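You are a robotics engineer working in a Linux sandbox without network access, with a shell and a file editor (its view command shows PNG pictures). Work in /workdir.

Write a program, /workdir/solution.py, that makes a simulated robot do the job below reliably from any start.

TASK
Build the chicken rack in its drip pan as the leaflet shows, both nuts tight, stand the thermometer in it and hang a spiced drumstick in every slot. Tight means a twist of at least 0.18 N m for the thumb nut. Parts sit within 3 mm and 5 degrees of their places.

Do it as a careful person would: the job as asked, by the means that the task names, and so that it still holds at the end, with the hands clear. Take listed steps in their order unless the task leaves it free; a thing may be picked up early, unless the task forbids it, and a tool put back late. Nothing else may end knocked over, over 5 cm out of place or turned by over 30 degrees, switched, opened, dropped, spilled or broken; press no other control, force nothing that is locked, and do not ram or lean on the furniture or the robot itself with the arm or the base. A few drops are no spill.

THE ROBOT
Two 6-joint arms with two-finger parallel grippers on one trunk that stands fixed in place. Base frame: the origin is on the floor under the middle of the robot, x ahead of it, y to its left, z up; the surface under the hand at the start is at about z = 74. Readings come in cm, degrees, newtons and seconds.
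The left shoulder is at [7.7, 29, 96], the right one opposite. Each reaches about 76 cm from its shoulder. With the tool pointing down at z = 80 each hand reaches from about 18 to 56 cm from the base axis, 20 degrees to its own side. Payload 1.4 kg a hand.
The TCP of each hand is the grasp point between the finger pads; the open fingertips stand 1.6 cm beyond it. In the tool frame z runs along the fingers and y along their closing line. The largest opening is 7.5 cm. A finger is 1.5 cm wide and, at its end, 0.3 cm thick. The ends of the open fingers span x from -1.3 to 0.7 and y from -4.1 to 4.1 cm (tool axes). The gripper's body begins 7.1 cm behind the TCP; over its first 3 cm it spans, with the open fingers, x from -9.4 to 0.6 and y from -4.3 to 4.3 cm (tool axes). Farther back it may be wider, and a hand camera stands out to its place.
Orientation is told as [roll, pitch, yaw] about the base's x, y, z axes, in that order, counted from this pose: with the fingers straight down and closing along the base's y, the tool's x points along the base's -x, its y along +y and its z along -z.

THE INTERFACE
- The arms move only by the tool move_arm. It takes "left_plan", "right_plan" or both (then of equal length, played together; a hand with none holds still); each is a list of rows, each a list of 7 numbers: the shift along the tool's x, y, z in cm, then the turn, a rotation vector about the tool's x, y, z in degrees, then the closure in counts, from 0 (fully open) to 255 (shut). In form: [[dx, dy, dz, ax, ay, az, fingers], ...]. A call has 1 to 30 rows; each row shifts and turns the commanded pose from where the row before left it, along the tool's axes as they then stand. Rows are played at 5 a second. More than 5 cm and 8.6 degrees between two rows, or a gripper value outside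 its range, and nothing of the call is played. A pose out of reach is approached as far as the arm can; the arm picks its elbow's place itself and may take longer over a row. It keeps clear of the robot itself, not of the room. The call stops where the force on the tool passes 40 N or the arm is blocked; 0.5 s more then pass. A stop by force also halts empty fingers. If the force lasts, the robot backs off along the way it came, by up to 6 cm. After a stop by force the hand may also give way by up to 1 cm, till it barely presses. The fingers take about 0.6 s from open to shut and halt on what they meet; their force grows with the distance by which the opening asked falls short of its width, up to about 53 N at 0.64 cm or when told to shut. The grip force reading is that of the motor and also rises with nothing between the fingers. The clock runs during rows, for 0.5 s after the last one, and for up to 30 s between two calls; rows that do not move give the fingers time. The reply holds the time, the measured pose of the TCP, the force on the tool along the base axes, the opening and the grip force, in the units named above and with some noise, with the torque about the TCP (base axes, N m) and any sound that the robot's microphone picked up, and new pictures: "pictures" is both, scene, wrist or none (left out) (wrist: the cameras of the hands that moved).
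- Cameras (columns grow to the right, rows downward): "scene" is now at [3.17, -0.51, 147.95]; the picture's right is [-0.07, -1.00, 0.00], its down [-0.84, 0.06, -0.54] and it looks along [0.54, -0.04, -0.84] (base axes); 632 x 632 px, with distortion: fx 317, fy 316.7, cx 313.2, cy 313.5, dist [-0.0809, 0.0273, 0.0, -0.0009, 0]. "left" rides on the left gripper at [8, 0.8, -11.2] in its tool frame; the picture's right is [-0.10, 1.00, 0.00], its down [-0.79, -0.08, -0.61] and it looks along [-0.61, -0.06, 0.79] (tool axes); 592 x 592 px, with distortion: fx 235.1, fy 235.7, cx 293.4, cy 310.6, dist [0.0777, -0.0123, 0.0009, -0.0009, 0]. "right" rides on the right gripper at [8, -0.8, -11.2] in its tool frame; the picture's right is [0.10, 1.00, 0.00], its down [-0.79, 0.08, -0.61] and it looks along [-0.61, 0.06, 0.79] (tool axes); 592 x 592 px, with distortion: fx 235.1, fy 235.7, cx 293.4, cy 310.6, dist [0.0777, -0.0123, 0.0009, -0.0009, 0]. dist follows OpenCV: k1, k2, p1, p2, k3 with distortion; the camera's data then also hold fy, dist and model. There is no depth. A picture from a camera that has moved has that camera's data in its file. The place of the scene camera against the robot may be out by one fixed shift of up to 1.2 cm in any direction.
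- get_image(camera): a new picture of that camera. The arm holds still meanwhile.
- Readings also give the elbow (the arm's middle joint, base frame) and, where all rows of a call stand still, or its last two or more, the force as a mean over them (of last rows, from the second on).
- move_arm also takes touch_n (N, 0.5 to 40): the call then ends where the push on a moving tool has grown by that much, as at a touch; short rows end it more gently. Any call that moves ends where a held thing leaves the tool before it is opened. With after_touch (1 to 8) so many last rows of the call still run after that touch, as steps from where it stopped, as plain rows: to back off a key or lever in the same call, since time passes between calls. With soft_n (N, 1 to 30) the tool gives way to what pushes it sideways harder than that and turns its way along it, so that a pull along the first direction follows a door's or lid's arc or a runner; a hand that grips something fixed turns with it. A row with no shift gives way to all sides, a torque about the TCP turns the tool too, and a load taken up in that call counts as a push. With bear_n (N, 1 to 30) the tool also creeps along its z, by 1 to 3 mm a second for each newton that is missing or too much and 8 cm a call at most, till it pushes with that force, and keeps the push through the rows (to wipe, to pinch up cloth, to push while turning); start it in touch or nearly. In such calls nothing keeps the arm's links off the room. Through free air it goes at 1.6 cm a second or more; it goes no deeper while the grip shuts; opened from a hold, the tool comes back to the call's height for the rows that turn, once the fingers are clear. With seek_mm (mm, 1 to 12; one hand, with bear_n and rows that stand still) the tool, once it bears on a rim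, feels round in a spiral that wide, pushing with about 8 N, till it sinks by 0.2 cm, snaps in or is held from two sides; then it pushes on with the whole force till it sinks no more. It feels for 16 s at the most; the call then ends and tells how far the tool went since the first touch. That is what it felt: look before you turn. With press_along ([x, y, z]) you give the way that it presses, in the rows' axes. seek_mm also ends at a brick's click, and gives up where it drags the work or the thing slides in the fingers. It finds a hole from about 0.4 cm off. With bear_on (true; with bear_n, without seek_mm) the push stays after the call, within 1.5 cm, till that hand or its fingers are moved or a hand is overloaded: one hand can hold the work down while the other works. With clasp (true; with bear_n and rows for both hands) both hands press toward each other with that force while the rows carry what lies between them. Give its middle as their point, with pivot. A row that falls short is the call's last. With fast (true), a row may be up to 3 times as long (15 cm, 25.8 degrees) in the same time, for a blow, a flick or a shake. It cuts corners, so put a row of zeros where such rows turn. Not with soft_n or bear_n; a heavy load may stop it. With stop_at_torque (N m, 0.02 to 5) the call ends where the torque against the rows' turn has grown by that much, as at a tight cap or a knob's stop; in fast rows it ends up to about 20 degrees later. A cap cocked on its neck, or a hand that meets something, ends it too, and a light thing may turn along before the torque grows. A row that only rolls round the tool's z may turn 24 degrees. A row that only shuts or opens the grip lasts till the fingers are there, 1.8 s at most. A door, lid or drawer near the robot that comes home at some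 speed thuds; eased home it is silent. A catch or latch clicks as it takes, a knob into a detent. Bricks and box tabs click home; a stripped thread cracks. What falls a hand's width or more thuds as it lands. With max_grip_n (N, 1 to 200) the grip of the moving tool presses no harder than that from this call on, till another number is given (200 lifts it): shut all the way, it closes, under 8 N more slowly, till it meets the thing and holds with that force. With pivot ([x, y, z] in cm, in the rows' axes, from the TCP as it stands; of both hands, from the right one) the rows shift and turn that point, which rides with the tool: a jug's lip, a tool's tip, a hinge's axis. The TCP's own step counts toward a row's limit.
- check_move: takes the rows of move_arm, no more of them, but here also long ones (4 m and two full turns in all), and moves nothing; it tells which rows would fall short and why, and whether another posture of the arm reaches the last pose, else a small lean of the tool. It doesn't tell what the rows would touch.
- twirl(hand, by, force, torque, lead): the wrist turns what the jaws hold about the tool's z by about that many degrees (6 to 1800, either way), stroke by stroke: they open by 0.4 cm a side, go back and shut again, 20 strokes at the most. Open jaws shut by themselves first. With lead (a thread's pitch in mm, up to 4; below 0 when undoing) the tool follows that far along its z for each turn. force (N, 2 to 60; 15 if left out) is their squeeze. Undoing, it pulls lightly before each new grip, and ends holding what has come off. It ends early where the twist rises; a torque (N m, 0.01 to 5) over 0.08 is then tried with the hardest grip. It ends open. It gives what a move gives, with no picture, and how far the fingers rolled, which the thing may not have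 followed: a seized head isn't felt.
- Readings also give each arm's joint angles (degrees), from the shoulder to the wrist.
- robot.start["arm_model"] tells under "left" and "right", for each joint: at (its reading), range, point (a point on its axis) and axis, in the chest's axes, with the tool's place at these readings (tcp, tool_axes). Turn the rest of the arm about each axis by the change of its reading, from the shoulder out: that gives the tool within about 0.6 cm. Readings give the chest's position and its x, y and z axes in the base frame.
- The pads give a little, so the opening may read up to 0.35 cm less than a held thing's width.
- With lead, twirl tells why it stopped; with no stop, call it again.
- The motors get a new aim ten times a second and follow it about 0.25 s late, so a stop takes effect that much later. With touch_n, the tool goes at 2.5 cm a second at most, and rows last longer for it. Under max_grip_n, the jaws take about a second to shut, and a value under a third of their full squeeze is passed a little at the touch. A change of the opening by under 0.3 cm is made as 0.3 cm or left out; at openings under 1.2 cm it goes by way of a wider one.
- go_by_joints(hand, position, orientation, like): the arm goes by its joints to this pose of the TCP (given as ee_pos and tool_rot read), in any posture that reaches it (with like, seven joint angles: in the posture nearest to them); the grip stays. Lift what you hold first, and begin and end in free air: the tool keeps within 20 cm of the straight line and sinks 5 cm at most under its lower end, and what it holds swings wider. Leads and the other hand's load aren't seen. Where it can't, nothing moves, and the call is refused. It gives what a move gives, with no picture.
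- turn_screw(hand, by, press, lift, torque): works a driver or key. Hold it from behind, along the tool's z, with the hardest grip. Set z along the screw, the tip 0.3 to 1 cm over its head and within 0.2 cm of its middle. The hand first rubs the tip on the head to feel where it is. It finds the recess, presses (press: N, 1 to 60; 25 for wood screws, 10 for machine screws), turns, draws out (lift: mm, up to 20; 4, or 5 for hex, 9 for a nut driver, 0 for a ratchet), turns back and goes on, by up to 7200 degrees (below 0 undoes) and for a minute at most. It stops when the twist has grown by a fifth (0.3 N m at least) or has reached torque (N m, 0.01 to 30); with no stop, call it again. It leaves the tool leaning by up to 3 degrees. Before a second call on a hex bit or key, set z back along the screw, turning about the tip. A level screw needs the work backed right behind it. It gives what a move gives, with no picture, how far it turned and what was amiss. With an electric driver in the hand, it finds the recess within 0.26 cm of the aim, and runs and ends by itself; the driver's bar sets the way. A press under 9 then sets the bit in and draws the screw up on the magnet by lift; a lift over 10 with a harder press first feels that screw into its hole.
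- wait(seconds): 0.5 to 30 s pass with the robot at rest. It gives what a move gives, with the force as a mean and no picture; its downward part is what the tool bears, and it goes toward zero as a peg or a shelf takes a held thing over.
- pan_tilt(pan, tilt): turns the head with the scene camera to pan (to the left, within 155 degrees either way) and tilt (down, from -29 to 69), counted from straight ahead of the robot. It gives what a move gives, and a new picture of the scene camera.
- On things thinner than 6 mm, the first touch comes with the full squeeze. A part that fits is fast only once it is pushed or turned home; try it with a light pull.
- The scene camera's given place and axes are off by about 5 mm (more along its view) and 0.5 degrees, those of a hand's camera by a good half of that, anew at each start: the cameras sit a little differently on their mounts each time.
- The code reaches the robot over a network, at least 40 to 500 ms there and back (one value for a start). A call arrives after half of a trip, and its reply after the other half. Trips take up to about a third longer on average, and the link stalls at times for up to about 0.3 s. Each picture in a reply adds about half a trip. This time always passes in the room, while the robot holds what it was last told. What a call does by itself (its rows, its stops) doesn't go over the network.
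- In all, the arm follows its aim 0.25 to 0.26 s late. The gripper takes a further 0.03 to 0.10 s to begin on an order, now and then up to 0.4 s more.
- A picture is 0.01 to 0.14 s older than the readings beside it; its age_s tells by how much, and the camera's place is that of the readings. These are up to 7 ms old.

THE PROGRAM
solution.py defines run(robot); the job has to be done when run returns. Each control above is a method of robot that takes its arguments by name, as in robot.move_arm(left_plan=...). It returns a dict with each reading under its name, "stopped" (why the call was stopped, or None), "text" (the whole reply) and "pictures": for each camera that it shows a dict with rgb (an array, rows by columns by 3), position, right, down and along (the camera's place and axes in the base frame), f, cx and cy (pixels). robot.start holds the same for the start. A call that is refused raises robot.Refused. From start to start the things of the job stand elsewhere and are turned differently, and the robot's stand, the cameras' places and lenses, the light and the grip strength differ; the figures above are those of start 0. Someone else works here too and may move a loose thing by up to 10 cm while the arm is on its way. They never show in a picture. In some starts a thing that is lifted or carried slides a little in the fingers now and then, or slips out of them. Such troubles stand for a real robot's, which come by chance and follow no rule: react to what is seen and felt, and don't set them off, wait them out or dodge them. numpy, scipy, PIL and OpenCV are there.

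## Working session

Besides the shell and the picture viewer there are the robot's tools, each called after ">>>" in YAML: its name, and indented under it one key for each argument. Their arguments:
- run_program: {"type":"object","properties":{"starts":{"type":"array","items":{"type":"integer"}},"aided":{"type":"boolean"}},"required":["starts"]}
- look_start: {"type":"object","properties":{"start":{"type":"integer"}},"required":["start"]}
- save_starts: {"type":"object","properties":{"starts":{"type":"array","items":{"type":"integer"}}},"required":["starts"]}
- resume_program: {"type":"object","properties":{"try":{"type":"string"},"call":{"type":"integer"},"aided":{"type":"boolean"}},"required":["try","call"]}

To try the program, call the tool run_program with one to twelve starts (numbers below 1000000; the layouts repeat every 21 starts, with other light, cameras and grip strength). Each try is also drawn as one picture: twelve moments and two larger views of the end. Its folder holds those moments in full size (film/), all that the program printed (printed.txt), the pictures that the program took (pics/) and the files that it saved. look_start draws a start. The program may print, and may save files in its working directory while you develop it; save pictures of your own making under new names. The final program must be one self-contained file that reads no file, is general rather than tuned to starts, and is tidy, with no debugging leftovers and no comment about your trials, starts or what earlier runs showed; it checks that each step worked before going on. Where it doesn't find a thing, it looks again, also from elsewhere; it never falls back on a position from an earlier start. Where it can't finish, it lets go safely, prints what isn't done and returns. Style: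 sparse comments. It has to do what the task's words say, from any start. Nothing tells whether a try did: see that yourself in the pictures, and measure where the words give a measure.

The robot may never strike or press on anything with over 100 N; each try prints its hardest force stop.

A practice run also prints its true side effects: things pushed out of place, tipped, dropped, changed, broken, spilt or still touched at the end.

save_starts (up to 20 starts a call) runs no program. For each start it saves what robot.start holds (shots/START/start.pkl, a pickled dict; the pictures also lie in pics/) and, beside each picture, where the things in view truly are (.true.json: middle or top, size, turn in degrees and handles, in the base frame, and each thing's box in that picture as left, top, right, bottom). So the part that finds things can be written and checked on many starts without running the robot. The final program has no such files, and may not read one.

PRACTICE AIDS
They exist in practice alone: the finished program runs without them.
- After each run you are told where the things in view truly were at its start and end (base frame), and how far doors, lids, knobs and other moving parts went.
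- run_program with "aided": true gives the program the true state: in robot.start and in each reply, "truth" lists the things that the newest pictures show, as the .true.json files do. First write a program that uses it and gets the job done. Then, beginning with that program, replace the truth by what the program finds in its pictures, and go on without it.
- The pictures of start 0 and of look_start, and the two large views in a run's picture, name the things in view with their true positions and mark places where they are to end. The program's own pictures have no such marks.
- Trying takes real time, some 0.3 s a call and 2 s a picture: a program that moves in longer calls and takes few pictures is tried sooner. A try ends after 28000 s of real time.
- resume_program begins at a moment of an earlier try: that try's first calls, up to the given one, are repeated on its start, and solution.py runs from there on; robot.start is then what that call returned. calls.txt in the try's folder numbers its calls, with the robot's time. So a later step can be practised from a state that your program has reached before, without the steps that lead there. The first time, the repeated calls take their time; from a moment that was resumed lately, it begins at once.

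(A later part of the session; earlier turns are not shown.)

>>> run_program:
  starts: [72,73,67,81,65,69,66,77,83,63,68,75]
  aided: true

```text
start 72: the program ran to its end; ended at 2317 s after 1116 calls; force stops 0; side effects: none; picture: runs/035_start72/film.png
truly, at the start (base frame, cm): drip pan middle [54.0, -5.2, 75.0], turned -91.0 degrees; rack upright middle [43.6, -42.5, 82.2], turned -102.0 degrees; rack upright middle [51.6, -43.8, 82.2], turned -66.0 degrees; cross brace middle [55.3, 40.6, 74.6], turned 83.0 degrees; slotted rail middle [56.1, 29.7, 75.0], turned -85.0 degrees; oven thermometer middle [76.5, -47.3, 75.8], turned 105.0 degrees; spiced drumstick middle [41.5, 14.6, 76.5], turned 180.0 degrees; spiced drumstick middle [48.5, 14.6, 76.5], turned 180.0 degrees; spiced drumstick middle [55.5, 14.6, 76.5], turned 180.0 degrees; spiced drumstick middle [62.5, 14.5, 76.5], turned 180.0 degrees; spiced drumstick middle [69.5, 14.5, 76.5], turned 180.0 degrees; spiced drumstick middle [40.3, -25.1, 76.5], turned -1.0 degrees; spiced drumstick middle [47.3, -25.3, 76.5], turned -1.0 degrees; spiced drumstick middle [54.3, -25.4, 76.5], turned -1.0 degrees; spiced drumstick middle [61.3, -25.6, 76.5], turned -1.0 degrees; spiced drumstick middle [68.3, -25.7, 76.5], turned -1.0 degrees
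truly, at the end (base frame, cm): drip pan middle [46.2, -5.1, 75.0], turned -91.0 degrees; rack upright middle [59.6, -5.3, 82.6], turned -91.0 degrees; rack upright middle [32.8, -4.9, 82.6], turned -92.0 degrees; slotted rail middle [46.2, -5.1, 90.2], turned -91.0 degrees; oven thermometer middle [46.2, -5.0, 88.3], turned 165.0 degrees; spiced drumstick middle [46.3, -1.8, 85.0], turned 11.0 degrees; spiced drumstick middle [50.7, -1.9, 85.0], turned 23.0 degrees; spiced drumstick middle [55.4, -2.0, 85.0], turned 23.0 degrees; spiced drumstick middle [41.5, -1.8, 85.0], turned -25.0 degrees; spiced drumstick middle [36.9, -1.8, 85.0], turned -24.0 degrees; spiced drumstick middle [46.1, -8.3, 85.0], turned 179.0 degrees; spiced drumstick middle [55.3, -8.6, 85.0], turned 119.0 degrees; spiced drumstick middle [50.8, -8.4, 85.0], turned 143.0 degrees; spiced drumstick middle [41.4, -8.2, 85.0], turned 167.0 degrees; spiced drumstick middle [36.8, -8.1, 85.0], turned -169.0 degrees; thumb nut middle [32.8, -4.9, 90.4], turned 37.0 degrees
open: 0

start 73: the program ran to its end; ended at 1830 s after 1025 calls; force stops 0; side effects: none; picture: runs/035_start73/film.png
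truly, at the start (base frame, cm): drip pan middle [56.2, -2.6, 75.0], turned -86.0 degrees; rack upright middle [43.1, -46.0, 82.2], turned -79.0 degrees; rack upright middle [57.2, -46.1, 82.2], turned -81.0 degrees; cross brace middle [51.0, 46.0, 74.6], turned -98.0 degrees; slotted rail middle [54.0, 35.0, 75.0], turned -94.0 degrees; oven thermometer middle [75.2, -35.5, 75.8], turned 24.0 degrees; spiced drumstick middle [42.1, 18.8, 76.5], turned 178.0 degrees; spiced drumstick middle [49.1, 18.6, 76.5], turned 178.0 degrees; spiced drumstick middle [56.1, 18.4, 76.5], turned 178.0 degrees; spiced drumstick middle [63.1, 18.2, 76.5], turned 178.0 degrees; spiced drumstick middle [70.1, 18.1, 76.5], turned 178.0 degrees; spiced drumstick middle [40.9, -22.0, 76.5], turned 0.0 degrees; spiced drumstick middle [47.9, -22.0, 76.5], turned 0.0 degrees; spiced drumstick middle [54.9, -22.0, 76.5], turned 0.0 degrees; spiced drumstick middle [61.9, -22.0, 76.5], turned 0.0 degrees; spiced drumstick middle [68.9, -22.0, 76.5], turned 0.0 degrees
truly, at the end (base frame, cm): drip pan middle [46.4, -1.7, 75.0], turned -87.0 degrees; rack upright middle [59.7, -0.9, 82.6], turned -87.0 degrees; rack upright middle [33.1, -2.5, 82.6], turned 93.0 degrees; cross brace middle [46.4, -1.7, 76.2], turned -87.0 degrees; slotted rail middle [46.4, -1.7, 90.2], turned -87.0 degrees; oven thermometer middle [46.4, -1.8, 88.3], turned 110.0 degrees; spiced drumstick middle [50.7, 1.8, 85.0], turned 27.0 degrees; spiced drumstick middle [55.4, 2.0, 85.0], turned 28.0 degrees; spiced drumstick middle [46.1, 1.5, 85.0], turned 15.0 degrees; spiced drumstick middle [41.4, 1.2, 85.0], turned 16.0 degrees; spiced drumstick middle [36.8, 0.9, 85.0], turned 39.0 degrees; spiced drumstick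 middle [51.2, -4.7, 85.0], turned 147.0 degrees; spiced drumstick middle [55.7, -4.5, 85.0], turned 123.0 degrees; spiced drumstick middle [46.5, -4.8, 85.0], turned 171.0 degrees; spiced drumstick middle [42.0, -5.1, 85.0], turned 159.0 degrees; spiced drumstick middle [37.2, -5.4, 85.0], turned 159.0 degrees
open: 0

start 67: the program ran to its end; ended at 1997 s after 991 calls; force stops 0; side effects: none; picture: runs/035_start67/film.png
truly, at the start (base frame, cm): drip pan middle [36.1, -5.2, 75.0], turned -80.0 degrees; rack upright middle [22.7, -44.5, 82.2], turned -84.0 degrees; rack upright middle [30.7, -46.0, 82.2], turned -102.0 degrees; cross brace middle [34.9, 41.1, 74.6], turned -91.0 degrees; slotted rail middle [37.6, 29.2, 75.0], turned -87.0 degrees; oven thermometer middle [55.2, -49.7, 75.8], turned -49.0 degrees; spiced drumstick middle [20.0, 14.9, 76.5], turned 179.0 degrees; spiced drumstick middle [27.0, 14.8, 76.5], turned 179.0 degrees; spiced drumstick middle [34.0, 14.6, 76.5], turned 179.0 degrees; spiced drumstick middle [41.0, 14.5, 76.5], turned 179.0 degrees; spiced drumstick middle [48.0, 14.4, 76.5], turned 179.0 degrees; spiced drumstick middle [22.4, -25.7, 76.5], turned -2.0 degrees; spiced drumstick middle [29.4, -25.9, 76.5], turned -2.0 degrees; spiced drumstick middle [36.4, -26.2, 76.5], turned -2.0 degrees; spiced drumstick middle [43.4, -26.5, 76.5], turned -2.0 degrees; spiced drumstick middle [50.4, -26.7, 76.5], turned -2.0 degrees
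truly, at the end (base frame, cm): drip pan middle [36.1, -5.2, 75.0], turned -80.0 degrees; rack upright middle [23.0, -7.5, 82.6], turned -80.0 degrees; cross brace middle [36.1, -5.2, 76.2], turned -80.0 degrees; slotted rail middle [36.1, -5.1, 90.2], turned -80.0 degrees; oven thermometer middle [36.1, -5.2, 88.3], turned 70.0 degrees; spiced drumstick middle [20.0, 14.9, 76.6], turned 179.0 degrees; spiced drumstick middle [31.0, -2.7, 85.0], turned -14.0 degrees; spiced drumstick middle [35.6, -1.9, 85.0], turned -2.0 degrees; spiced drumstick middle [44.6, -0.3, 85.0], turned 10.0 degrees; spiced drumstick middle [40.1, -1.0, 85.0], turned 10.0 degrees; spiced drumstick middle [27.6, -10.0, 85.0], turned -170.0 degrees; spiced drumstick middle [41.3, -7.7, 85.0], turned -170.0 degrees; spiced drumstick middle [45.6, -6.9, 85.0], turned 153.0 degrees; spiced drumstick middle [36.6, -8.3, 85.0], turned 178.0 degrees; spiced drumstick middle [32.1, -9.0, 85.0], turned -170.0 degrees; thumb nut middle [23.0, -7.5, 90.4], turned -129.0 degrees
open: 1

start 81: the program ran to its end; ended at 1813 s after 688 calls; force stops 0; side effects: none; picture: runs/035_start81/film.png
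truly, at the start (base frame, cm): drip pan middle [37.3, -1.6, 75.0], turned -89.0 degrees; rack upright middle [25.3, -45.1, 82.2], turned -70.0 degrees; rack upright middle [43.4, -42.5, 82.2], turned -77.0 degrees; cross brace middle [44.3, 45.6, 74.6], turned -91.0 degrees; slotted rail middle [46.4, 34.6, 75.0], turned -93.0 degrees; oven thermometer middle [63.8, -45.3, 75.8], turned 141.0 degrees; spiced drumstick middle [24.4, 19.3, 76.5], turned 177.0 degrees; spiced drumstick middle [31.4, 19.0, 76.5], turned 177.0 degrees; spiced drumstick middle [38.4, 18.6, 76.5], turned 177.0 degrees; spiced drumstick middle [45.4, 18.3, 76.5], turned 177.0 degrees; spiced drumstick middle [52.4, 18.0, 76.5], turned 177.0 degrees; spiced drumstick middle [26.5, -26.1, 76.5], turned 1.0 degrees; spiced drumstick middle [33.5, -26.0, 76.5], turned 1.0 degrees; spiced drumstick middle [40.5, -25.9, 76.5], turned 1.0 degrees; spiced drumstick middle [47.5, -25.7, 76.5], turned 1.0 degrees; spiced drumstick middle [54.5, -25.6, 76.5], turned 1.0 degrees
truly, at the end (base frame, cm): drip pan middle [37.3, -1.6, 75.0], turned -89.0 degrees; rack upright middle [23.9, -1.8, 82.6], turned -90.0 degrees; rack upright middle [50.7, -1.4, 82.6], turned -89.0 degrees; cross brace middle [37.2, -1.6, 76.2], turned -89.0 degrees; slotted rail middle [37.2, -1.7, 90.2], turned -89.0 degrees; oven thermometer middle [63.8, -45.3, 75.8], turned 141.0 degrees; spiced drumstick middle [24.4, 19.3, 76.5], turned 177.0 degrees; spiced drumstick middle [31.3, 19.2, 76.5], turned 174.0 degrees; spiced drumstick middle [38.4, 18.6, 76.5], turned 177.0 degrees; spiced drumstick middle [45.4, 18.3, 76.5], turned 177.0 degrees; spiced drumstick middle [52.4, 18.0, 76.5], turned 177.0 degrees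; spiced drumstick middle [26.5, -26.1, 76.5], turned 1.0 degrees; spiced drumstick middle [33.5, -26.0, 76.5], turned 1.0 degrees; spiced drumstick middle [40.5, -25.9, 76.5], turned 1.0 degrees; spiced drumstick middle [47.5, -25.7, 76.5], turned 1.0 degrees; spiced drumstick middle [54.5, -25.6, 76.5], turned 1.0 degrees
open: 12

start 65: the program ran to its end; ended at 1535 s after 828 calls; force stops 0; side effects: none; picture: runs/035_start65/film.png
truly, at the start (base frame, cm): drip pan middle [38.6, -5.4, 75.0], turned -92.0 degrees; rack upright middle [27.5, -38.2, 82.2], turned -77.0 degrees; rack upright middle [36.4, -46.1, 82.2], turned -78.0 degrees; cross brace middle [34.5, 45.5, 74.6], turned 106.0 degrees; slotted rail middle [39.2, 32.8, 75.0], turned -89.0 degrees; oven thermometer middle [44.4, -35.5, 75.8], turned 157.0 degrees; spiced drumstick middle [24.1, 17.1, 76.5], turned 178.0 degrees; spiced drumstick middle [31.1, 16.9, 76.5], turned 178.0 degrees; spiced drumstick middle [38.1, 16.7, 76.5], turned 178.0 degrees; spiced drumstick middle [45.1, 16.5, 76.5], turned 178.0 degrees; spiced drumstick middle [52.1, 16.2, 76.5], turned 178.0 degrees; spiced drumstick middle [26.5, -22.7, 76.5], turned 0.0 degrees; spiced drumstick middle [33.5, -22.7, 76.5], turned 0.0 degrees; spiced drumstick middle [40.5, -22.7, 76.5], turned 0.0 degrees; spiced drumstick middle [47.5, -22.7, 76.5], turned 0.0 degrees; spiced drumstick middle [54.5, -22.7, 76.5], turned 0.0 degrees
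truly, at the end (base frame, cm): drip pan middle [38.5, -5.5, 75.0], turned -92.0 degrees; rack upright middle [25.2, -5.1, 82.6], turned -92.0 degrees; cross brace middle [38.5, -5.6, 76.2], turned 88.0 degrees; slotted rail middle [38.5, -5.5, 90.2], turned -92.0 degrees; oven thermometer middle [38.5, -5.5, 88.3], turned 179.0 degrees; spiced drumstick middle [29.4, -2.1, 85.0], turned -14.0 degrees; spiced drumstick middle [34.0, -2.2, 85.0], turned -26.0 degrees; spiced drumstick middle [38.5, -2.3, 85.0], turned -2.0 degrees; spiced drumstick middle [47.6, -2.5, 85.0], turned 23.0 degrees; spiced drumstick middle [43.1, -2.4, 85.0], turned 10.0 degrees; spiced drumstick middle [38.4, -8.7, 85.0], turned 177.0 degrees; spiced drumstick middle [42.9, -8.8, 85.0], turned 178.0 degrees; spiced drumstick middle [47.6, -9.1, 85.0], turned 154.0 degrees; spiced drumstick middle [29.1, -8.4, 85.0], turned -159.0 degrees; spiced drumstick middle [33.8, -8.8, 85.0], turned -170.0 degrees; thumb nut middle [51.9, -6.0, 90.4], turned 100.0 degrees
open: 0

start 69: the program ran to its end; ended at 1584 s after 870 calls; force stops 0; side effects: none; picture: runs/035_start69/film.png
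truly, at the start (base frame, cm): drip pan middle [43.4, -1.7, 75.0], turned -82.0 degrees; rack upright middle [33.7, -42.7, 82.2], turned -86.0 degrees; rack upright middle [41.5, -38.2, 82.2], turned -68.0 degrees; cross brace middle [50.2, 43.3, 74.6], turned 97.0 degrees; slotted rail middle [44.9, 33.7, 75.0], turned -86.0 degrees; oven thermometer middle [57.1, -52.3, 75.8], turned -41.0 degrees; spiced drumstick middle [31.2, 17.5, 76.5], turned -179.0 degrees; spiced drumstick middle [38.2, 17.6, 76.5], turned -179.0 degrees; spiced drumstick middle [45.2, 17.7, 76.5], turned -179.0 degrees; spiced drumstick middle [52.2, 17.8, 76.5], turned -179.0 degrees; spiced drumstick middle [59.2, 17.9, 76.5], turned -179.0 degrees; spiced drumstick middle [31.8, -22.0, 76.5], turned 1.0 degrees; spiced drumstick middle [38.8, -21.9, 76.5], turned 1.0 degrees; spiced drumstick middle [45.8, -21.7, 76.5], turned 1.0 degrees; spiced drumstick middle [52.8, -21.6, 76.5], turned 1.0 degrees; spiced drumstick middle [59.8, -21.4, 76.5], turned 1.0 degrees
truly, at the end (base frame, cm): drip pan middle [43.4, -1.7, 75.0], turned -82.0 degrees; rack upright middle [30.1, -3.5, 82.6], turned 97.0 degrees; cross brace middle [43.4, -1.7, 76.2], turned 98.0 degrees; slotted rail middle [43.3, -1.6, 90.2], turned -82.0 degrees; oven thermometer middle [43.4, -1.6, 88.3], turned 120.0 degrees; spiced drumstick middle [38.4, 1.1, 85.0], turned -17.0 degrees; spiced drumstick middle [47.4, 2.2, 85.0], turned 20.0 degrees; spiced drumstick middle [52.0, 3.0, 85.0], turned 32.0 degrees; spiced drumstick middle [42.9, 1.6, 85.0], turned 7.0 degrees; spiced drumstick middle [33.7, 0.5, 85.0], turned -28.0 degrees; spiced drumstick middle [43.7, -4.9, 85.0], turned -172.0 degrees;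 spiced drumstick middle [53.0, -3.6, 85.0], turned 128.0 degrees; spiced drumstick middle [48.3, -4.3, 85.0], turned 152.0 degrees; spiced drumstick middle [39.3, -5.4, 85.0], turned 164.0 degrees; spiced drumstick middle [34.7, -6.2, 85.0], turned 176.0 degrees; thumb nut middle [30.1, -3.5, 90.4], turned 137.0 degrees
open: 0

start 66: the program ran to its end; ended at 1844 s after 904 calls; force stops 0; side effects: none; picture: runs/035_start66/film.png
truly, at the start (base frame, cm): drip pan middle [44.9, -10.4, 75.0], turned 87.0 degrees; rack upright middle [33.7, -47.5, 82.2], turned -79.0 degrees; rack upright middle [40.3, -46.7, 82.2], turned -92.0 degrees; cross brace middle [49.4, 39.4, 74.6], turned -87.0 degrees; slotted rail middle [43.9, 29.3, 75.0], turned -93.0 degrees; oven thermometer middle [27.2, -47.7, 75.8], turned 6.0 degrees; spiced drumstick middle [32.9, 14.6, 76.5], turned 176.0 degrees; spiced drumstick middle [39.9, 14.1, 76.5], turned 176.0 degrees; spiced drumstick middle [46.9, 13.7, 76.5], turned 176.0 degrees; spiced drumstick middle [53.9, 13.2, 76.5], turned 176.0 degrees; spiced drumstick middle [60.9, 12.8, 76.5], turned 176.0 degrees; spiced drumstick middle [31.8, -28.9, 76.5], turned -5.0 degrees; spiced drumstick middle [38.7, -29.5, 76.5], turned -5.0 degrees; spiced drumstick middle [45.7, -30.2, 76.5], turned -5.0 degrees; spiced drumstick middle [52.7, -30.8, 76.5], turned -5.0 degrees; spiced drumstick middle [59.6, -31.4, 76.5], turned -5.0 degrees
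truly, at the end (base frame, cm): drip pan middle [44.9, -10.6, 75.0], turned 87.0 degrees; rack upright middle [31.5, -9.9, 82.6], turned 87.0 degrees; cross brace middle [44.9, -10.5, 76.2], turned -93.0 degrees; slotted rail middle [44.8, -10.5, 90.2], turned -93.0 degrees; oven thermometer middle [44.8, -10.6, 88.3], turned 51.0 degrees; spiced drumstick middle [40.5, -7.1, 85.0], turned -27.0 degrees; spiced drumstick middle [54.2, -7.6, 85.0], turned 21.0 degrees; spiced drumstick middle [49.6, -7.5, 85.0], turned 21.0 degrees; spiced drumstick middle [44.9, -7.3, 85.0], turned 9.0 degrees; spiced drumstick middle [35.8, -6.8, 85.0], turned -3.0 degrees; spiced drumstick middle [49.4, -14.0, 85.0], turned 142.0 degrees; spiced drumstick middle [54.0, -14.1, 85.0], turned 141.0 degrees; spiced drumstick middle [44.7, -13.8, 85.0], turned 177.0 degrees; spiced drumstick middle [39.9, -13.7, 85.0], turned 32.0 degrees; spiced drumstick middle [35.5, -13.3, 85.0], turned 177.0 degrees; thumb nut middle [31.5, -9.9, 90.4], turned -132.0 degrees
open: 0

start 77: the program ran to its end; ended at 1985 s after 826 calls; force stops 0; side effects: none; picture: runs/035_start77/film.png
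truly, at the start (base frame, cm): drip pan middle [42.6, -1.2, 75.0], turned -90.0 degrees; rack upright middle [26.2, -37.5, 82.2], turned -87.0 degrees; rack upright middle [33.8, -37.6, 82.2], turned -103.0 degrees; cross brace middle [37.4, 45.6, 74.6], turned 87.0 degrees; slotted rail middle [38.1, 34.2, 75.0], turned -103.0 degrees; oven thermometer middle [56.3, -34.0, 75.8], turned 77.0 degrees; spiced drumstick middle [26.6, 17.3, 76.5], turned 180.0 degrees; spiced drumstick middle [33.6, 17.3, 76.5], turned 180.0 degrees; spiced drumstick middle [40.6, 17.2, 76.5], turned 180.0 degrees; spiced drumstick middle [47.6, 17.2, 76.5], turned 180.0 degrees; spiced drumstick middle [54.6, 17.2, 76.5], turned 180.0 degrees; spiced drumstick middle [27.8, -23.4, 76.5], turned 5.0 degrees; spiced drumstick middle [34.7, -22.7, 76.5], turned 5.0 degrees; spiced drumstick middle [41.7, -22.1, 76.5], turned 5.0 degrees; spiced drumstick middle [48.7, -21.4, 76.5], turned 5.0 degrees; spiced drumstick middle [55.7, -20.8, 76.5], turned 5.0 degrees
truly, at the end (base frame, cm): drip pan middle [42.6, -1.2, 75.0], turned -90.0 degrees; rack upright middle [29.3, -1.2, 82.6], turned 90.0 degrees; cross brace middle [42.6, -1.3, 76.2], turned 90.0 degrees; slotted rail middle [42.6, -1.2, 90.2], turned -90.0 degrees; oven thermometer middle [42.6, -1.2, 88.3], turned 135.0 degrees; spiced drumstick middle [33.3, 2.2, 85.0], turned -24.0 degrees; spiced drumstick middle [42.5, 2.1, 85.0], turned 12.0 degrees; spiced drumstick middle [37.9, 2.3, 85.0], turned -24.0 degrees; spiced drumstick middle [47.3, 2.0, 85.0], turned 24.0 degrees; spiced drumstick middle [51.7, 2.0, 85.0], turned 24.0 degrees; spiced drumstick middle [47.1, -4.6, 85.0], turned 180.0 degrees; spiced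 drumstick middle [51.9, -4.4, 85.0], turned 144.0 degrees; spiced drumstick middle [42.5, -4.4, 85.0], turned 168.0 degrees; spiced drumstick middle [37.9, -4.5, 85.0], turned 180.0 degrees; spiced drumstick middle [33.3, -4.4, 85.0], turned 180.0 degrees; thumb nut middle [56.0, -1.2, 90.4], turned 159.0 degrees
open: 0

start 83: the program ran to its end; ended at 1848 s after 880 calls; force stops 0; side effects: none; picture: runs/035_start83/film.png
truly, at the start (base frame, cm): drip pan middle [52.6, -5.0, 75.0], turned -90.0 degrees; rack upright middle [38.6, -38.5, 82.2], turned -90.0 degrees; rack upright middle [47.4, -43.7, 82.2], turned -78.0 degrees; cross brace middle [50.2, 42.5, 74.6], turned 88.0 degrees; slotted rail middle [52.0, 30.6, 75.0], turned 92.0 degrees; oven thermometer middle [53.5, -37.3, 75.8], turned -5.0 degrees; spiced drumstick middle [37.4, 16.4, 76.5], turned 176.0 degrees; spiced drumstick middle [44.4, 16.0, 76.5], turned 176.0 degrees; spiced drumstick middle [51.4, 15.6, 76.5], turned 176.0 degrees; spiced drumstick middle [58.4, 15.1, 76.5], turned 176.0 degrees; spiced drumstick middle [65.4, 14.7, 76.5], turned 176.0 degrees; spiced drumstick middle [35.8, -23.1, 76.5], turned 2.0 degrees; spiced drumstick middle [42.8, -22.9, 76.5], turned 2.0 degrees; spiced drumstick middle [49.8, -22.6, 76.5], turned 2.0 degrees; spiced drumstick middle [56.8, -22.4, 76.5], turned 2.0 degrees; spiced drumstick middle [63.8, -22.1, 76.5], turned 2.0 degrees
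truly, at the end (base frame, cm): drip pan middle [44.8, -3.7, 75.0], turned -91.0 degrees; rack upright middle [31.5, -3.6, 82.6], turned -91.0 degrees; rack upright middle [58.2, -3.8, 82.6], turned -91.0 degrees; slotted rail middle [44.8, -3.6, 90.2], turned 90.0 degrees; oven thermometer middle [44.8, -3.6, 88.3], turned 113.0 degrees; spiced drumstick middle [53.9, -0.3, 85.0], turned 24.0 degrees; spiced drumstick middle [44.7, -0.4, 85.0], turned 12.0 degrees; spiced drumstick middle [49.2, -0.4, 85.0], turned 24.0 degrees; spiced drumstick middle [40.1, -0.4, 85.0], turned -24.0 degrees; spiced drumstick middle [35.5, -0.5, 85.0], turned 12.0 degrees; spiced drumstick middle [54.0, -6.9, 85.0], turned 144.0 degrees; spiced drumstick middle [49.2, -7.1, 85.0], turned 156.0 degrees; spiced drumstick middle [44.6, -7.1, 85.0], turned 180.0 degrees; spiced drumstick middle [40.0, -7.0, 85.0], turned 168.0 degrees; spiced drumstick middle [35.4, -6.9, 85.0], turned -168.0 degrees; thumb nut middle [58.2, -3.8, 90.4], turned -32.0 degrees
open: 0

start 63: the program ran to its end; ended at 1920 s after 904 calls; force stops 0; side effects: none; picture: runs/035_start63/film.png
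truly, at the start (base frame, cm): drip pan middle [49.7, -4.8, 75.0], turned -92.0 degrees; rack upright middle [36.8, -39.0, 82.2], turned -87.0 degrees; rack upright middle [45.5, -37.5, 82.2], turned -61.0 degrees; cross brace middle [44.8, 44.5, 74.6], turned -93.0 degrees; slotted rail middle [59.7, 33.6, 75.0], turned -98.0 degrees; oven thermometer middle [34.4, -49.8, 75.8], turned 75.0 degrees; spiced drumstick middle [36.7, 16.1, 76.5], turned 178.0 degrees; spiced drumstick middle [43.7, 15.8, 76.5], turned 178.0 degrees; spiced drumstick middle [50.7, 15.6, 76.5], turned 178.0 degrees; spiced drumstick middle [57.7, 15.3, 76.5], turned 178.0 degrees; spiced drumstick middle [64.6, 15.0, 76.5], turned 178.0 degrees; spiced drumstick middle [35.9, -22.5, 76.5], turned -2.0 degrees; spiced drumstick middle [42.9, -22.7, 76.5], turned -2.0 degrees; spiced drumstick middle [49.9, -23.0, 76.5], turned -2.0 degrees; spiced drumstick middle [56.8, -23.3, 76.5], turned -2.0 degrees; spiced drumstick middle [63.8, -23.6, 76.5], turned -2.0 degrees
truly, at the end (base frame, cm): drip pan middle [45.0, -2.5, 75.0], turned -96.0 degrees; rack upright middle [31.7, -1.2, 82.6], turned -96.0 degrees; rack upright middle [58.2, -3.9, 82.6], turned -96.0 degrees; slotted rail middle [44.9, -2.5, 90.2], turned -96.0 degrees; oven thermometer middle [45.0, -2.5, 88.3], turned 158.0 degrees; spiced drumstick middle [45.4, 0.8, 85.0], turned 6.0 degrees; spiced drumstick middle [54.4, -0.1, 85.0], turned 31.0 degrees; spiced drumstick middle [49.9, 0.3, 85.0], turned 19.0 degrees; spiced drumstick middle [40.8, 1.2, 85.0], turned 7.0 degrees; spiced drumstick middle [36.1, 1.6, 85.0], turned 6.0 degrees; spiced drumstick middle [53.8, -6.7, 85.0], turned 126.0 degrees; spiced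 drumstick middle [49.3, -6.1, 85.0], turned 147.0 degrees; spiced drumstick middle [44.5, -5.7, 85.0], turned 6.0 degrees; spiced drumstick middle [40.0, -5.2, 85.0], turned 162.0 degrees; spiced drumstick middle [34.4, -6.3, 85.0], turned 157.0 degrees; thumb nut middle [31.7, -1.2, 90.4], turned -13.0 degrees
open: 0

start 68: the program ran to its end; ended at 1726 s after 912 calls; force stops 0; side effects: none; picture: runs/035_start68/film.png
truly, at the start (base frame, cm): drip pan middle [52.7, -2.4, 75.0], turned -90.0 degrees; rack upright middle [36.1, -40.2, 82.2], turned -79.0 degrees; rack upright middle [51.5, -38.9, 82.2], turned -113.0 degrees; cross brace middle [52.6, 44.3, 74.6], turned -104.0 degrees; slotted rail middle [49.0, 32.7, 75.0], turned -89.0 degrees; oven thermometer middle [69.1, -44.7, 75.8], turned 134.0 degrees; spiced drumstick middle [36.9, 16.6, 76.5], turned -177.0 degrees; spiced drumstick middle [43.8, 16.9, 76.5], turned -177.0 degrees; spiced drumstick middle [50.8, 17.2, 76.5], turned -177.0 degrees; spiced drumstick middle [57.8, 17.5, 76.5], turned -177.0 degrees; spiced drumstick middle [64.8, 17.8, 76.5], turned -177.0 degrees; spiced drumstick middle [35.5, -24.9, 76.5], turned 3.0 degrees; spiced drumstick middle [42.4, -24.6, 76.5], turned 3.0 degrees; spiced drumstick middle [49.4, -24.2, 76.5], turned 3.0 degrees; spiced drumstick middle [56.4, -23.9, 76.5], turned 3.0 degrees; spiced drumstick middle [63.4, -23.5, 76.5], turned 3.0 degrees
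truly, at the end (base frame, cm): drip pan middle [45.1, -3.6, 75.0], turned -89.0 degrees; rack upright middle [31.8, -3.8, 82.6], turned -90.0 degrees; rack upright middle [58.5, -3.4, 82.6], turned -90.0 degrees; cross brace middle [45.2, -3.6, 76.2], turned -89.0 degrees; slotted rail middle [45.1, -3.6, 90.2], turned -89.0 degrees; oven thermometer middle [45.1, -3.6, 88.3], turned -153.0 degrees; spiced drumstick middle [45.2, -0.3, 85.0], turned 14.0 degrees; spiced drumstick middle [54.2, -0.1, 85.0], turned 25.0 degrees; spiced drumstick middle [40.4, -0.5, 85.0], turned 13.0 degrees; spiced drumstick middle [49.7, -0.3, 85.0], turned 26.0 degrees; spiced drumstick middle [35.7, -0.5, 85.0], turned 1.0 degrees; spiced drumstick middle [54.3, -6.8, 85.0], turned 132.0 degrees; spiced drumstick middle [49.9, -6.7, 85.0], turned 157.0 degrees; spiced drumstick middle [45.2, -6.8, 85.0], turned -179.0 degrees; spiced drumstick middle [40.5, -7.0, 85.0], turned 169.0 degrees; spiced drumstick middle [36.0, -7.2, 85.0], turned -179.0 degrees
open: 0

start 75: the program ran to its end; ended at 1793 s after 813 calls; force stops 0; side effects: none; picture: runs/035_start75/film.png
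truly, at the start (base frame, cm): drip pan middle [38.7, -1.9, 75.0], turned 88.0 degrees; rack upright middle [25.0, -39.5, 82.2], turned -75.0 degrees; rack upright middle [33.5, -40.3, 82.2], turned -87.0 degrees; cross brace middle [43.5, 43.1, 74.6], turned -87.0 degrees; slotted rail middle [41.7, 33.4, 75.0], turned -97.0 degrees; oven thermometer middle [41.4, -47.4, 75.8], turned -134.0 degrees; spiced drumstick middle [28.1, 16.3, 76.5], turned -180.0 degrees; spiced drumstick middle [35.1, 16.3, 76.5], turned -180.0 degrees; spiced drumstick middle [42.1, 16.3, 76.5], turned -180.0 degrees; spiced drumstick middle [49.1, 16.3, 76.5], turned -180.0 degrees; spiced drumstick middle [56.1, 16.3, 76.5], turned -180.0 degrees; spiced drumstick middle [28.1, -22.8, 76.5], turned 3.0 degrees; spiced drumstick middle [35.1, -22.5, 76.5], turned 3.0 degrees; spiced drumstick middle [42.1, -22.2, 76.5], turned 3.0 degrees; spiced drumstick middle [49.1, -21.8, 76.5], turned 3.0 degrees; spiced drumstick middle [56.1, -21.5, 76.5], turned 3.0 degrees
truly, at the end (base frame, cm): drip pan middle [38.7, -1.8, 75.0], turned 88.0 degrees; rack upright middle [25.4, -1.5, 82.6], turned -92.0 degrees; cross brace middle [38.7, -1.9, 76.2], turned -91.0 degrees; slotted rail middle [38.7, -1.8, 90.2], turned -91.0 degrees; oven thermometer middle [38.7, -1.8, 88.3], turned 117.0 degrees; spiced drumstick middle [29.5, 1.8, 85.0], turned -26.0 degrees; spiced drumstick middle [38.9, 1.4, 85.0], turned 11.0 degrees; spiced drumstick middle [47.9, 1.5, 85.0], turned 24.0 degrees; spiced drumstick middle [43.4, 1.4, 85.0], turned 23.0 degrees; spiced drumstick middle [34.2, 1.4, 85.0], turned -1.0 degrees; spiced drumstick middle [43.3, -5.3, 85.0], turned 71.0 degrees;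 spiced drumstick middle [47.9, -5.2, 85.0], turned 154.0 degrees; spiced drumstick middle [38.6, -5.0, 85.0], turned -170.0 degrees; spiced drumstick middle [29.3, -4.8, 85.0], turned -158.0 degrees; spiced drumstick middle [33.9, -4.9, 85.0], turned -169.0 degrees; thumb nut middle [52.0, -2.2, 90.4], turned 42.0 degrees
open: 0
```

```bash
cd /workdir; python v/sum.py '035_start81' | cut -c1-420; python v/sum.py '035_start*' | grep '==\|!!\|DETOUR' | grep -v -f <(python v/sum.py '035_start81' | grep '!!' | cut -c1-30) | cut -c1-300; grep -h choose runs/035_start*/dbg.txt
```

```text
== 035_start81 !!190 the thermometer cannot be found 
  190 far upright: o S-0.7 L0.05
  222 near upright: o S-0.6 L0.07
  256 brace: o S-0.5 L0.09
  303 rail: o o S-0.5 o o S-0.5 L0.15
  365 near nut: o o o S-0.5 L0.06 TIGHT 2190 0.43 9
  501 far nut: !!516 the fingers missed the nut  !!636 the nut cannot be found 
  636 far nut: !!686 there is no grip on the nut 
  686 far nut: !!686 there is no grip on the nut 
  686 far nut: !!686 there is no grip on the nut 
  686 far nut: !!686 there is no grip on the nut 
  686 far nut: !!686 there is no grip on the nut 
  686 far nut: !!686 there is no grip on the nut 
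 END 688 12 open, sim 1742 wall 2140
== 035_start63
  570 d1: L0.09 | 597 d2: L0.14 | 626 d3: !!646 the drumstick is not where it was  | 658 d3: L0.04 | 689 d4: L0.06 | 717 d5: DETOUR L0.04
  762 d6: L0.07 | 788 d7: L0.07 | 812 d8: L0.08 | 835 d9: L0.09 | 858 d10: DETOUR L0.12
== 035_start65
  503 d1: L0.06 | 530 d2: L0.12 | 559 d3: L0.04 | 587 d4: DETOUR L0.04 | 633 d5: DETOUR L0.11
  677 d6: L0.09 | 700 d7: L0.05 | 726 d8: L0.05 | 749 d9: L0.11 | 773 d10: DETOUR L0.04
== 035_start66
  565 d1: L0.06 | 591 d2: L0.04 | 615 d3: L0.07 | 641 d4: DETOUR !!691 the drumstick did not go into its slot  | 695 d4: L0.11 | 711 d5: DETOUR L0.05
  757 d6: L0.13 | 780 d7: L0.08 | 807 d8: L0.10 | 833 d9: L0.10 | 856 d10: DETOUR L0.12
== 035_start67
  334 far nut: DETOUR o o os o o os o os S-0.6 L0.11 TIGHT 2182 0.35 18
  601 d1: L0.05 | 631 d2: L0.04 | 658 d3: L0.08 | 682 d4: DETOUR L0.06 | 730 d5: DETOUR !!737 the left arm fell short  | 737 d5: DETOUR L0.09
  791 d6: L0.07 | 820 d7: L0.06 | 846 d8: L0.06 | 870 d9: L0.10 | 894 d10: DETOUR !!912 the left arm fell short  | 914 d10: DETOUR !!923 the right arm fell short  | 923 d10: DETOUR !!943 the right arm fell short  | 943 d10: DETOUR !!965 the left arm fell short  | 967 d10: DETOUR !!974 the right arm 
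== 035_start68
  538 thermometer: DETOUR o S-0.6 L0.05
  598 d1: L0.04 | 634 d2: L0.05 | 660 d3: L0.03 | 686 d4: L0.10 | 711 d5: DETOUR L0.03
  759 d6: L0.05 | 784 d7: L0.06 | 813 d8: L0.07 | 840 d9: L0.03 | 866 d10: DETOUR L0.11
== 035_start69
  578 d1: L0.04 | 603 d2: L0.04 | 627 d3: L0.07 | 652 d4: L0.07 | 677 d5: DETOUR L0.11
  719 d6: L0.12 | 746 d7: L0.08 | 771 d8: L0.04 | 799 d9: L0.07 | 823 d10: DETOUR L0.14
== 035_start72
  107 brace: !!118  8 (left hand): the held thing left the tool 
  219 rail: !!233  9 (left hand): the held thing left the tool 
  649 thermometer: DETOUR !!668  13 (right hand): the held thing left the tool 
  687 thermometer: DETOUR o o S-0.6 L0.09
  767 d1: L0.08 | 789 d2: L0.03 | 814 d3: L0.02 | 838 d4: DETOUR L0.11 | 881 d5: DETOUR L0.05
  937 d6: L0.07 | 962 d7: L0.06 | 988 d8: L0.05 | 1013 d9: DETOUR L0.07 | 1059 d10: DETOUR L0.10
== 035_start73
  614 thermometer: DETOUR o S-0.6 L0.09
  670 d1: L0.02 | 697 d2: L0.05 | 722 d3: L0.07 | 748 d4: DETOUR L0.04 | 791 d5: DETOUR L0.08
  847 d6: L0.07 | 874 d7: L0.09 | 902 d8: L0.09 | 927 d9: DETOUR L0.07 | 971 d10: DETOUR L0.09
== 035_start75
  475 thermometer: DETOUR o S-0.4 L0.08
  532 d1: L0.06 | 560 d2: L0.08 | 584 d3: L0.17 | 609 d4: L0.06 | 633 d5: DETOUR L0.09
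== 035_start77
  515 thermometer: DETOUR o S-0.5 L0.07
== 035_start83
  562 d1: L0.09 | 587 d2: L0.06 | 614 d3: L0.13 | 644 d4: L0.10 | 671 d5: DETOUR L0.06
  715 d6: L0.07 | 738 d7: L0.10 | 764 d8: L0.06 | 790 d9: DETOUR L0.08 | 835 d10: DETOUR L0.16
 163   choose [0.91 0.28 0.37 0.35 0.38 0.28 0.24 0.44 0.44 0.23 0.36 0.34 0.4  0.38 0.37 0.58]
 137   choose [0.91 0.49 0.69 0.51 0.41 0.49 0.49 0.5  0.64 0.43 0.45 0.38 0.5  0.52 0.37 0.58]
 175   choose [0.8  0.54 0.73 0.56 0.56 0.7  0.56 0.55 0.7  0.51 0.57 0.44 0.58 0.51 0.52 0.66]
 147   choose [0.81 0.56 0.67 0.64 0.5  0.71 0.59 0.49 0.67 0.65 0.67 0.41 0.58 0.51 0.41 0.47]
 172   choose [0.86 0.42 0.36 0.44 0.31 0.23 0.21 0.32 0.36 0.38 0.34 0.32 0.37 0.53 0.28 0.66]
 142   choose [0.88 0.46 0.66 0.55 0.35 0.6  0.51 0.43 0.51 0.44 0.23 0.3  0.49 0.47 0.32 0.6 ]
 219   choose [0.86 0.5  0.68 0.7  0.54 0.59 0.54 0.56 0.71 0.59 0.57 0.5  0.55 0.51 0.49 0.42]
 162   choose [0.9  0.33 0.36 0.37 0.64 0.49 0.57 0.45 0.43 0.29 0.49 0.33 0.33 0.47 0.33 0.58]
 139   choose [0.9  0.48 0.44 0.45 0.46 0.57 0.56 0.54 0.57 0.48 0.58 0.39 0.44 0.52 0.35 0.58]
 150   choose [0.91 0.32 0.37 0.34 0.22 0.29 0.24 0.4  0.22 0.22 0.39 0.31 0.35 0.44 0.36 0.54]
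 303   choose [0.9  0.62 0.32 0.29 0.62 0.43 0.38 0.21 0.34 0.39 0.5  0.28 0.35 0.2  0.33 0.37]
 163   choose [0.84 0.66 0.33 0.34 0.54 0.48 0.45 0.27 0.34 0.53 0.58 0.32 0.37 0.3  0.37 0.3 ]
```

```bash
cd /workdir; v/lg 035_start81 0 50 170 | grep -v "^ *[0-9]* see [lr] [0-9.]* d*$"; v/lg 035_start81 501 540 170;  v/lg 035_start81 636 690 170 | grep -v "^ *[0-9]* see [lrs] [0-9.]* *d*$" | tail -12; v/py v/show.py 035_start81 500 15 17 19 21 509 513; v/lg 035_start81 0 23 100 | grep see
```

```text
 5 find leaflet 2s 0.82(59,-12) 0.37(59,-2) 0.33(21,13)
 5 find board 2s 0.84(38,19) 0.81(40,-25) 0.71(34,19) 0.55(48,18)
 5 find drumstick 2s 0.84(52,18) 0.74(54,-25) 0.55(24,15) 0.55(45,14)
 5 find pan 2s 0.74(37,-1) 0.48(31,-1) 0.41(43,-1)
 5 find table 0s 0.19(53,12) 0.19(52,-2) 0.17(53,-6)
 5 find rail 2s 0.74(46,35) 0.48(41,35) 0.44(51,35)
 5 find brace 1s 0.95(44,46) 0.78(49,46) 0.72(37,46)
 5 find upright 1s 0.36(22,-39) 0.22(89,24) 0.19(41,-39)
 11 see l 0.11 d99999
 12 find upright 5s 0.39(22,-39) 0.26(40,-40) 0.18(89,25) 0.10(86,42)
 15 see r 0.48 d8998999
 17 see r 0.24 d99999
 19 see r 0.08 d99999
 21 see r 0.05 d999
 21 find upright 10s 0.21(90,25) 0.19(42,-38) 0.19(73,-35) 0.15(86,24)
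 21 find block 3s 0.42(50,-41) 0.13(18,-36) 0.11(19,-13)
 21 find thermometer 3s 0.38(68,-40) 0.34(44,-36) 0.33(39,-37)
 21 find nut 1s 0.70(35,-40) 0.31(28,-22) 0.29(45,13) 0.28(51,14)
 24 see r 0.08 d99999
 26 see r 0.10 d99999
 30 see r 0.10 d99999998
 32 see s d9999999999
 32 find upright 8s 0.63(43,-42) 0.37(41,-32) 0.31(22,-39) 0.27(21,-36)
 34 see r 0.07 | up 0.91 0.22/1.7 [-0.12 -0.04 0.03]
 36 see r 0.13 | up 0.94 0.07/0.2 [-0.09 -0.08 -0.02]
 39 see r 0.03 d99999
 41 see r 0.05 d99999
 45 see r 0.07 d979999999
 47 see s d9999999999
 47 find upright 8s 0.52(25,-45) 0.33(23,-39) 0.27(22,-34) 0.25(19,-39)
 49 see r 0.13 | up 0.91 0.26/1.4 [0. 0.02 -0.15]
 501 see r 0.07 | pa 0.94 0.03/0.0 | nu 0.97 0.05/0.0
 501 STEP the far nut 1192.1 971.0
 501 PLAN nut 1s left w 2.85 4.5 at [31. 15. 77.] q [35. 27. 125. 25. 85. -54.] to [50. -1. 92.] q [47. 55. 50. 66. 116. -111.] cost 1.5 4.0 6.0
 507 see l 0.17 | nu -1.00 0.00/0.0
 509 see l 0.13 | nu -1.00 0.00/0.0
 511 see l 0.10 | nu -1.00 0.00/0.0
 514 settle [-0.17 -0.15 0.01] [-0.09 -0.16 0.03] [-0.09 -0.16 0.04] [-0.04 -0.08 0.04]
 515 jaws (0, 30) 3.6 26.0
 516 TROUBLE the fingers missed the nut ['fit_nut2452', 'bring2127', 'take2054']
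 521 see l 0.14 d99999
 523 see l 0.06 d99999
 525 see l 0.12 d99999
 528 see s d9999999999
 528 find nut 7s 0.29(25,20) 0.28(30,0) 0.25(29,5) 0.21(41,5)
 530 see l 0.14 | nu 0.17 0.00/0.0
 533 see r 0.08 | nu 0.06 0.00/0.0
 535 see l 0.15 | nu 0.33 0.00/0.0
 539 see l 0.06 d99999
 686 TROUBLE there is no grip on the nut ['fit_nut2452', 'bring2126', 'plan2010']
 686 STEP the far nut 1741.5 1777.7
 686 TROUBLE there is no grip on the nut ['fit_nut2452', 'bring2126', 'plan2010']
 686 STEP the far nut 1741.5 1777.7
 686 TROUBLE there is no grip on the nut ['fit_nut2452', 'bring2126', 'plan2010']
 686 STEP the far nut 1741.5 1777.7
 686 TROUBLE there is no grip on the nut ['fit_nut2452', 'bring2126', 'plan2010']
 686 STEP the far nut 1741.5 1777.7
 686 TROUBLE there is no grip on the nut ['fit_nut2452', 'bring2126', 'plan2010']
 686 STEP the far nut 1741.5 1777.7
 686 TROUBLE there is no grip on the nut ['fit_nut2452', 'bring2126', 'plan2010']
 688 END ['the far nut', 'the thermometer', 'drumstick 1', 'drumstick 2', 'drumstick 3', 'drumstick 4', 'drumstick 5', 'drumstick 6', 'drumstick 7', 'drumstick 8', 'drums
 7 see l 0.87 d
 9 see l 0.19 d
 11 see l 0.11 d99999
 15 see r 0.48 d8998999
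 17 see r 0.24 d99999
 19 see r 0.08 d99999
 21 see r 0.05 d999Traceback (most recent call last):
  File "/workdir/v/show.py", line 15, in <module>
    w,v=world_at(R[int(a[0])]); box=None
                 ~^^^^^^^^^^^
KeyError: 513
```

```bash
cd /workdir; v/py v/show.py 035_start81 500 15 17 19 21 32 509; grep "find\|| nu\|| th" runs/035_start81/dbg.txt | sed 's/inn.*|/|/' | cut -c1-110 | sed -n '15,48p'; ls runs/035_start81/pics | head -5
```

```text
  47 find upright 8s 0.52(25,-45) 0.33(23,-39) 0.27(22,-34) 0.25(19,-39)
  62 find nut 5s 0.32(28,-21) 0.20(39,-29) 0.19(18,-22) 0.18(25,-29)
  65 see r | nu 0.30 moved 0.00/0.0
  77 find nut 6s 0.38(40,-29) 0.33(47,-29) 0.33(48,-22) 0.32(35,-23)
  81 see r | nu 0.55 moved 1.67/2.2
  83 see r | nu 0.16 moved 0.00/0.0
  85 see r | nu 0.06 moved 0.00/0.0
  96 find nut 6s 0.32(31,14) 0.29(39,13) 0.27(28,-21) 0.26(49,2)
  99 see l | nu 0.67 moved 1.05/0.7
 102 see l | nu 0.85 moved 0.28/0.9
 113 find thermometer 6s 0.18(23,-24) 0.16(23,-29) 0.15(21,-6)
 125 find thermometer 6s 0.40(64,-41) 0.27(65,-39) 0.19(43,-41)
 128 see r | th 0.32 moved 0.00/0.0
 130 see r | th 0.28 moved 0.00/0.0
 142 find thermometer 7s 0.28(21,-6) 0.19(23,-9) 0.16(24,-18)
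 152 find thermometer 4s 0.22(61,9) 0.18(41,7) 0.18(53,2)
 162 find thermometer 6s 0.26(19,42) 0.19(36,46) 0.14(44,32)
 171 find thermometer 8s 0.20(53,45) 0.18(59,33) 0.17(38,11)
 180 find thermometer 11s 0.19(26,63) 0.17(44,63) 0.16(33,64)
 190 find thermometer 10s 0.16(43,65) 0.15(69,52) 0.15(76,53)
 372 see r | nu 0.96 moved 0.01/0.0
 374 see r | nu 1.00 moved 0.01/0.0
 376 see r | nu 0.94 moved 0.00/0.0
 380 see r | nu 0.92 moved 0.04/0.1
 386 see rl | nu 0.85 moved 0.03/0.3
 389 see rl | nu 0.90 moved 0.01/0.3
 393 see rl | nu 0.90 moved 0.05/0.9
 396 see rl | nu 0.90 moved 0.01/0.3
 400 see rl | nu 0.90 moved 0.01/0.1
 403 see rl | nu 0.96 moved 0.00/0.2
 409 see rl | nu 0.99 moved 0.03/0.5
 412 see r | nu 1.00 moved 0.01/0.2
 501 see r | nu 0.97 moved 0.05/0.0
 507 see l | nu -1.00 moved 0.00/0.0
000_left.json
000_left.png
000_right.json
000_right.png
000_scene.json
```

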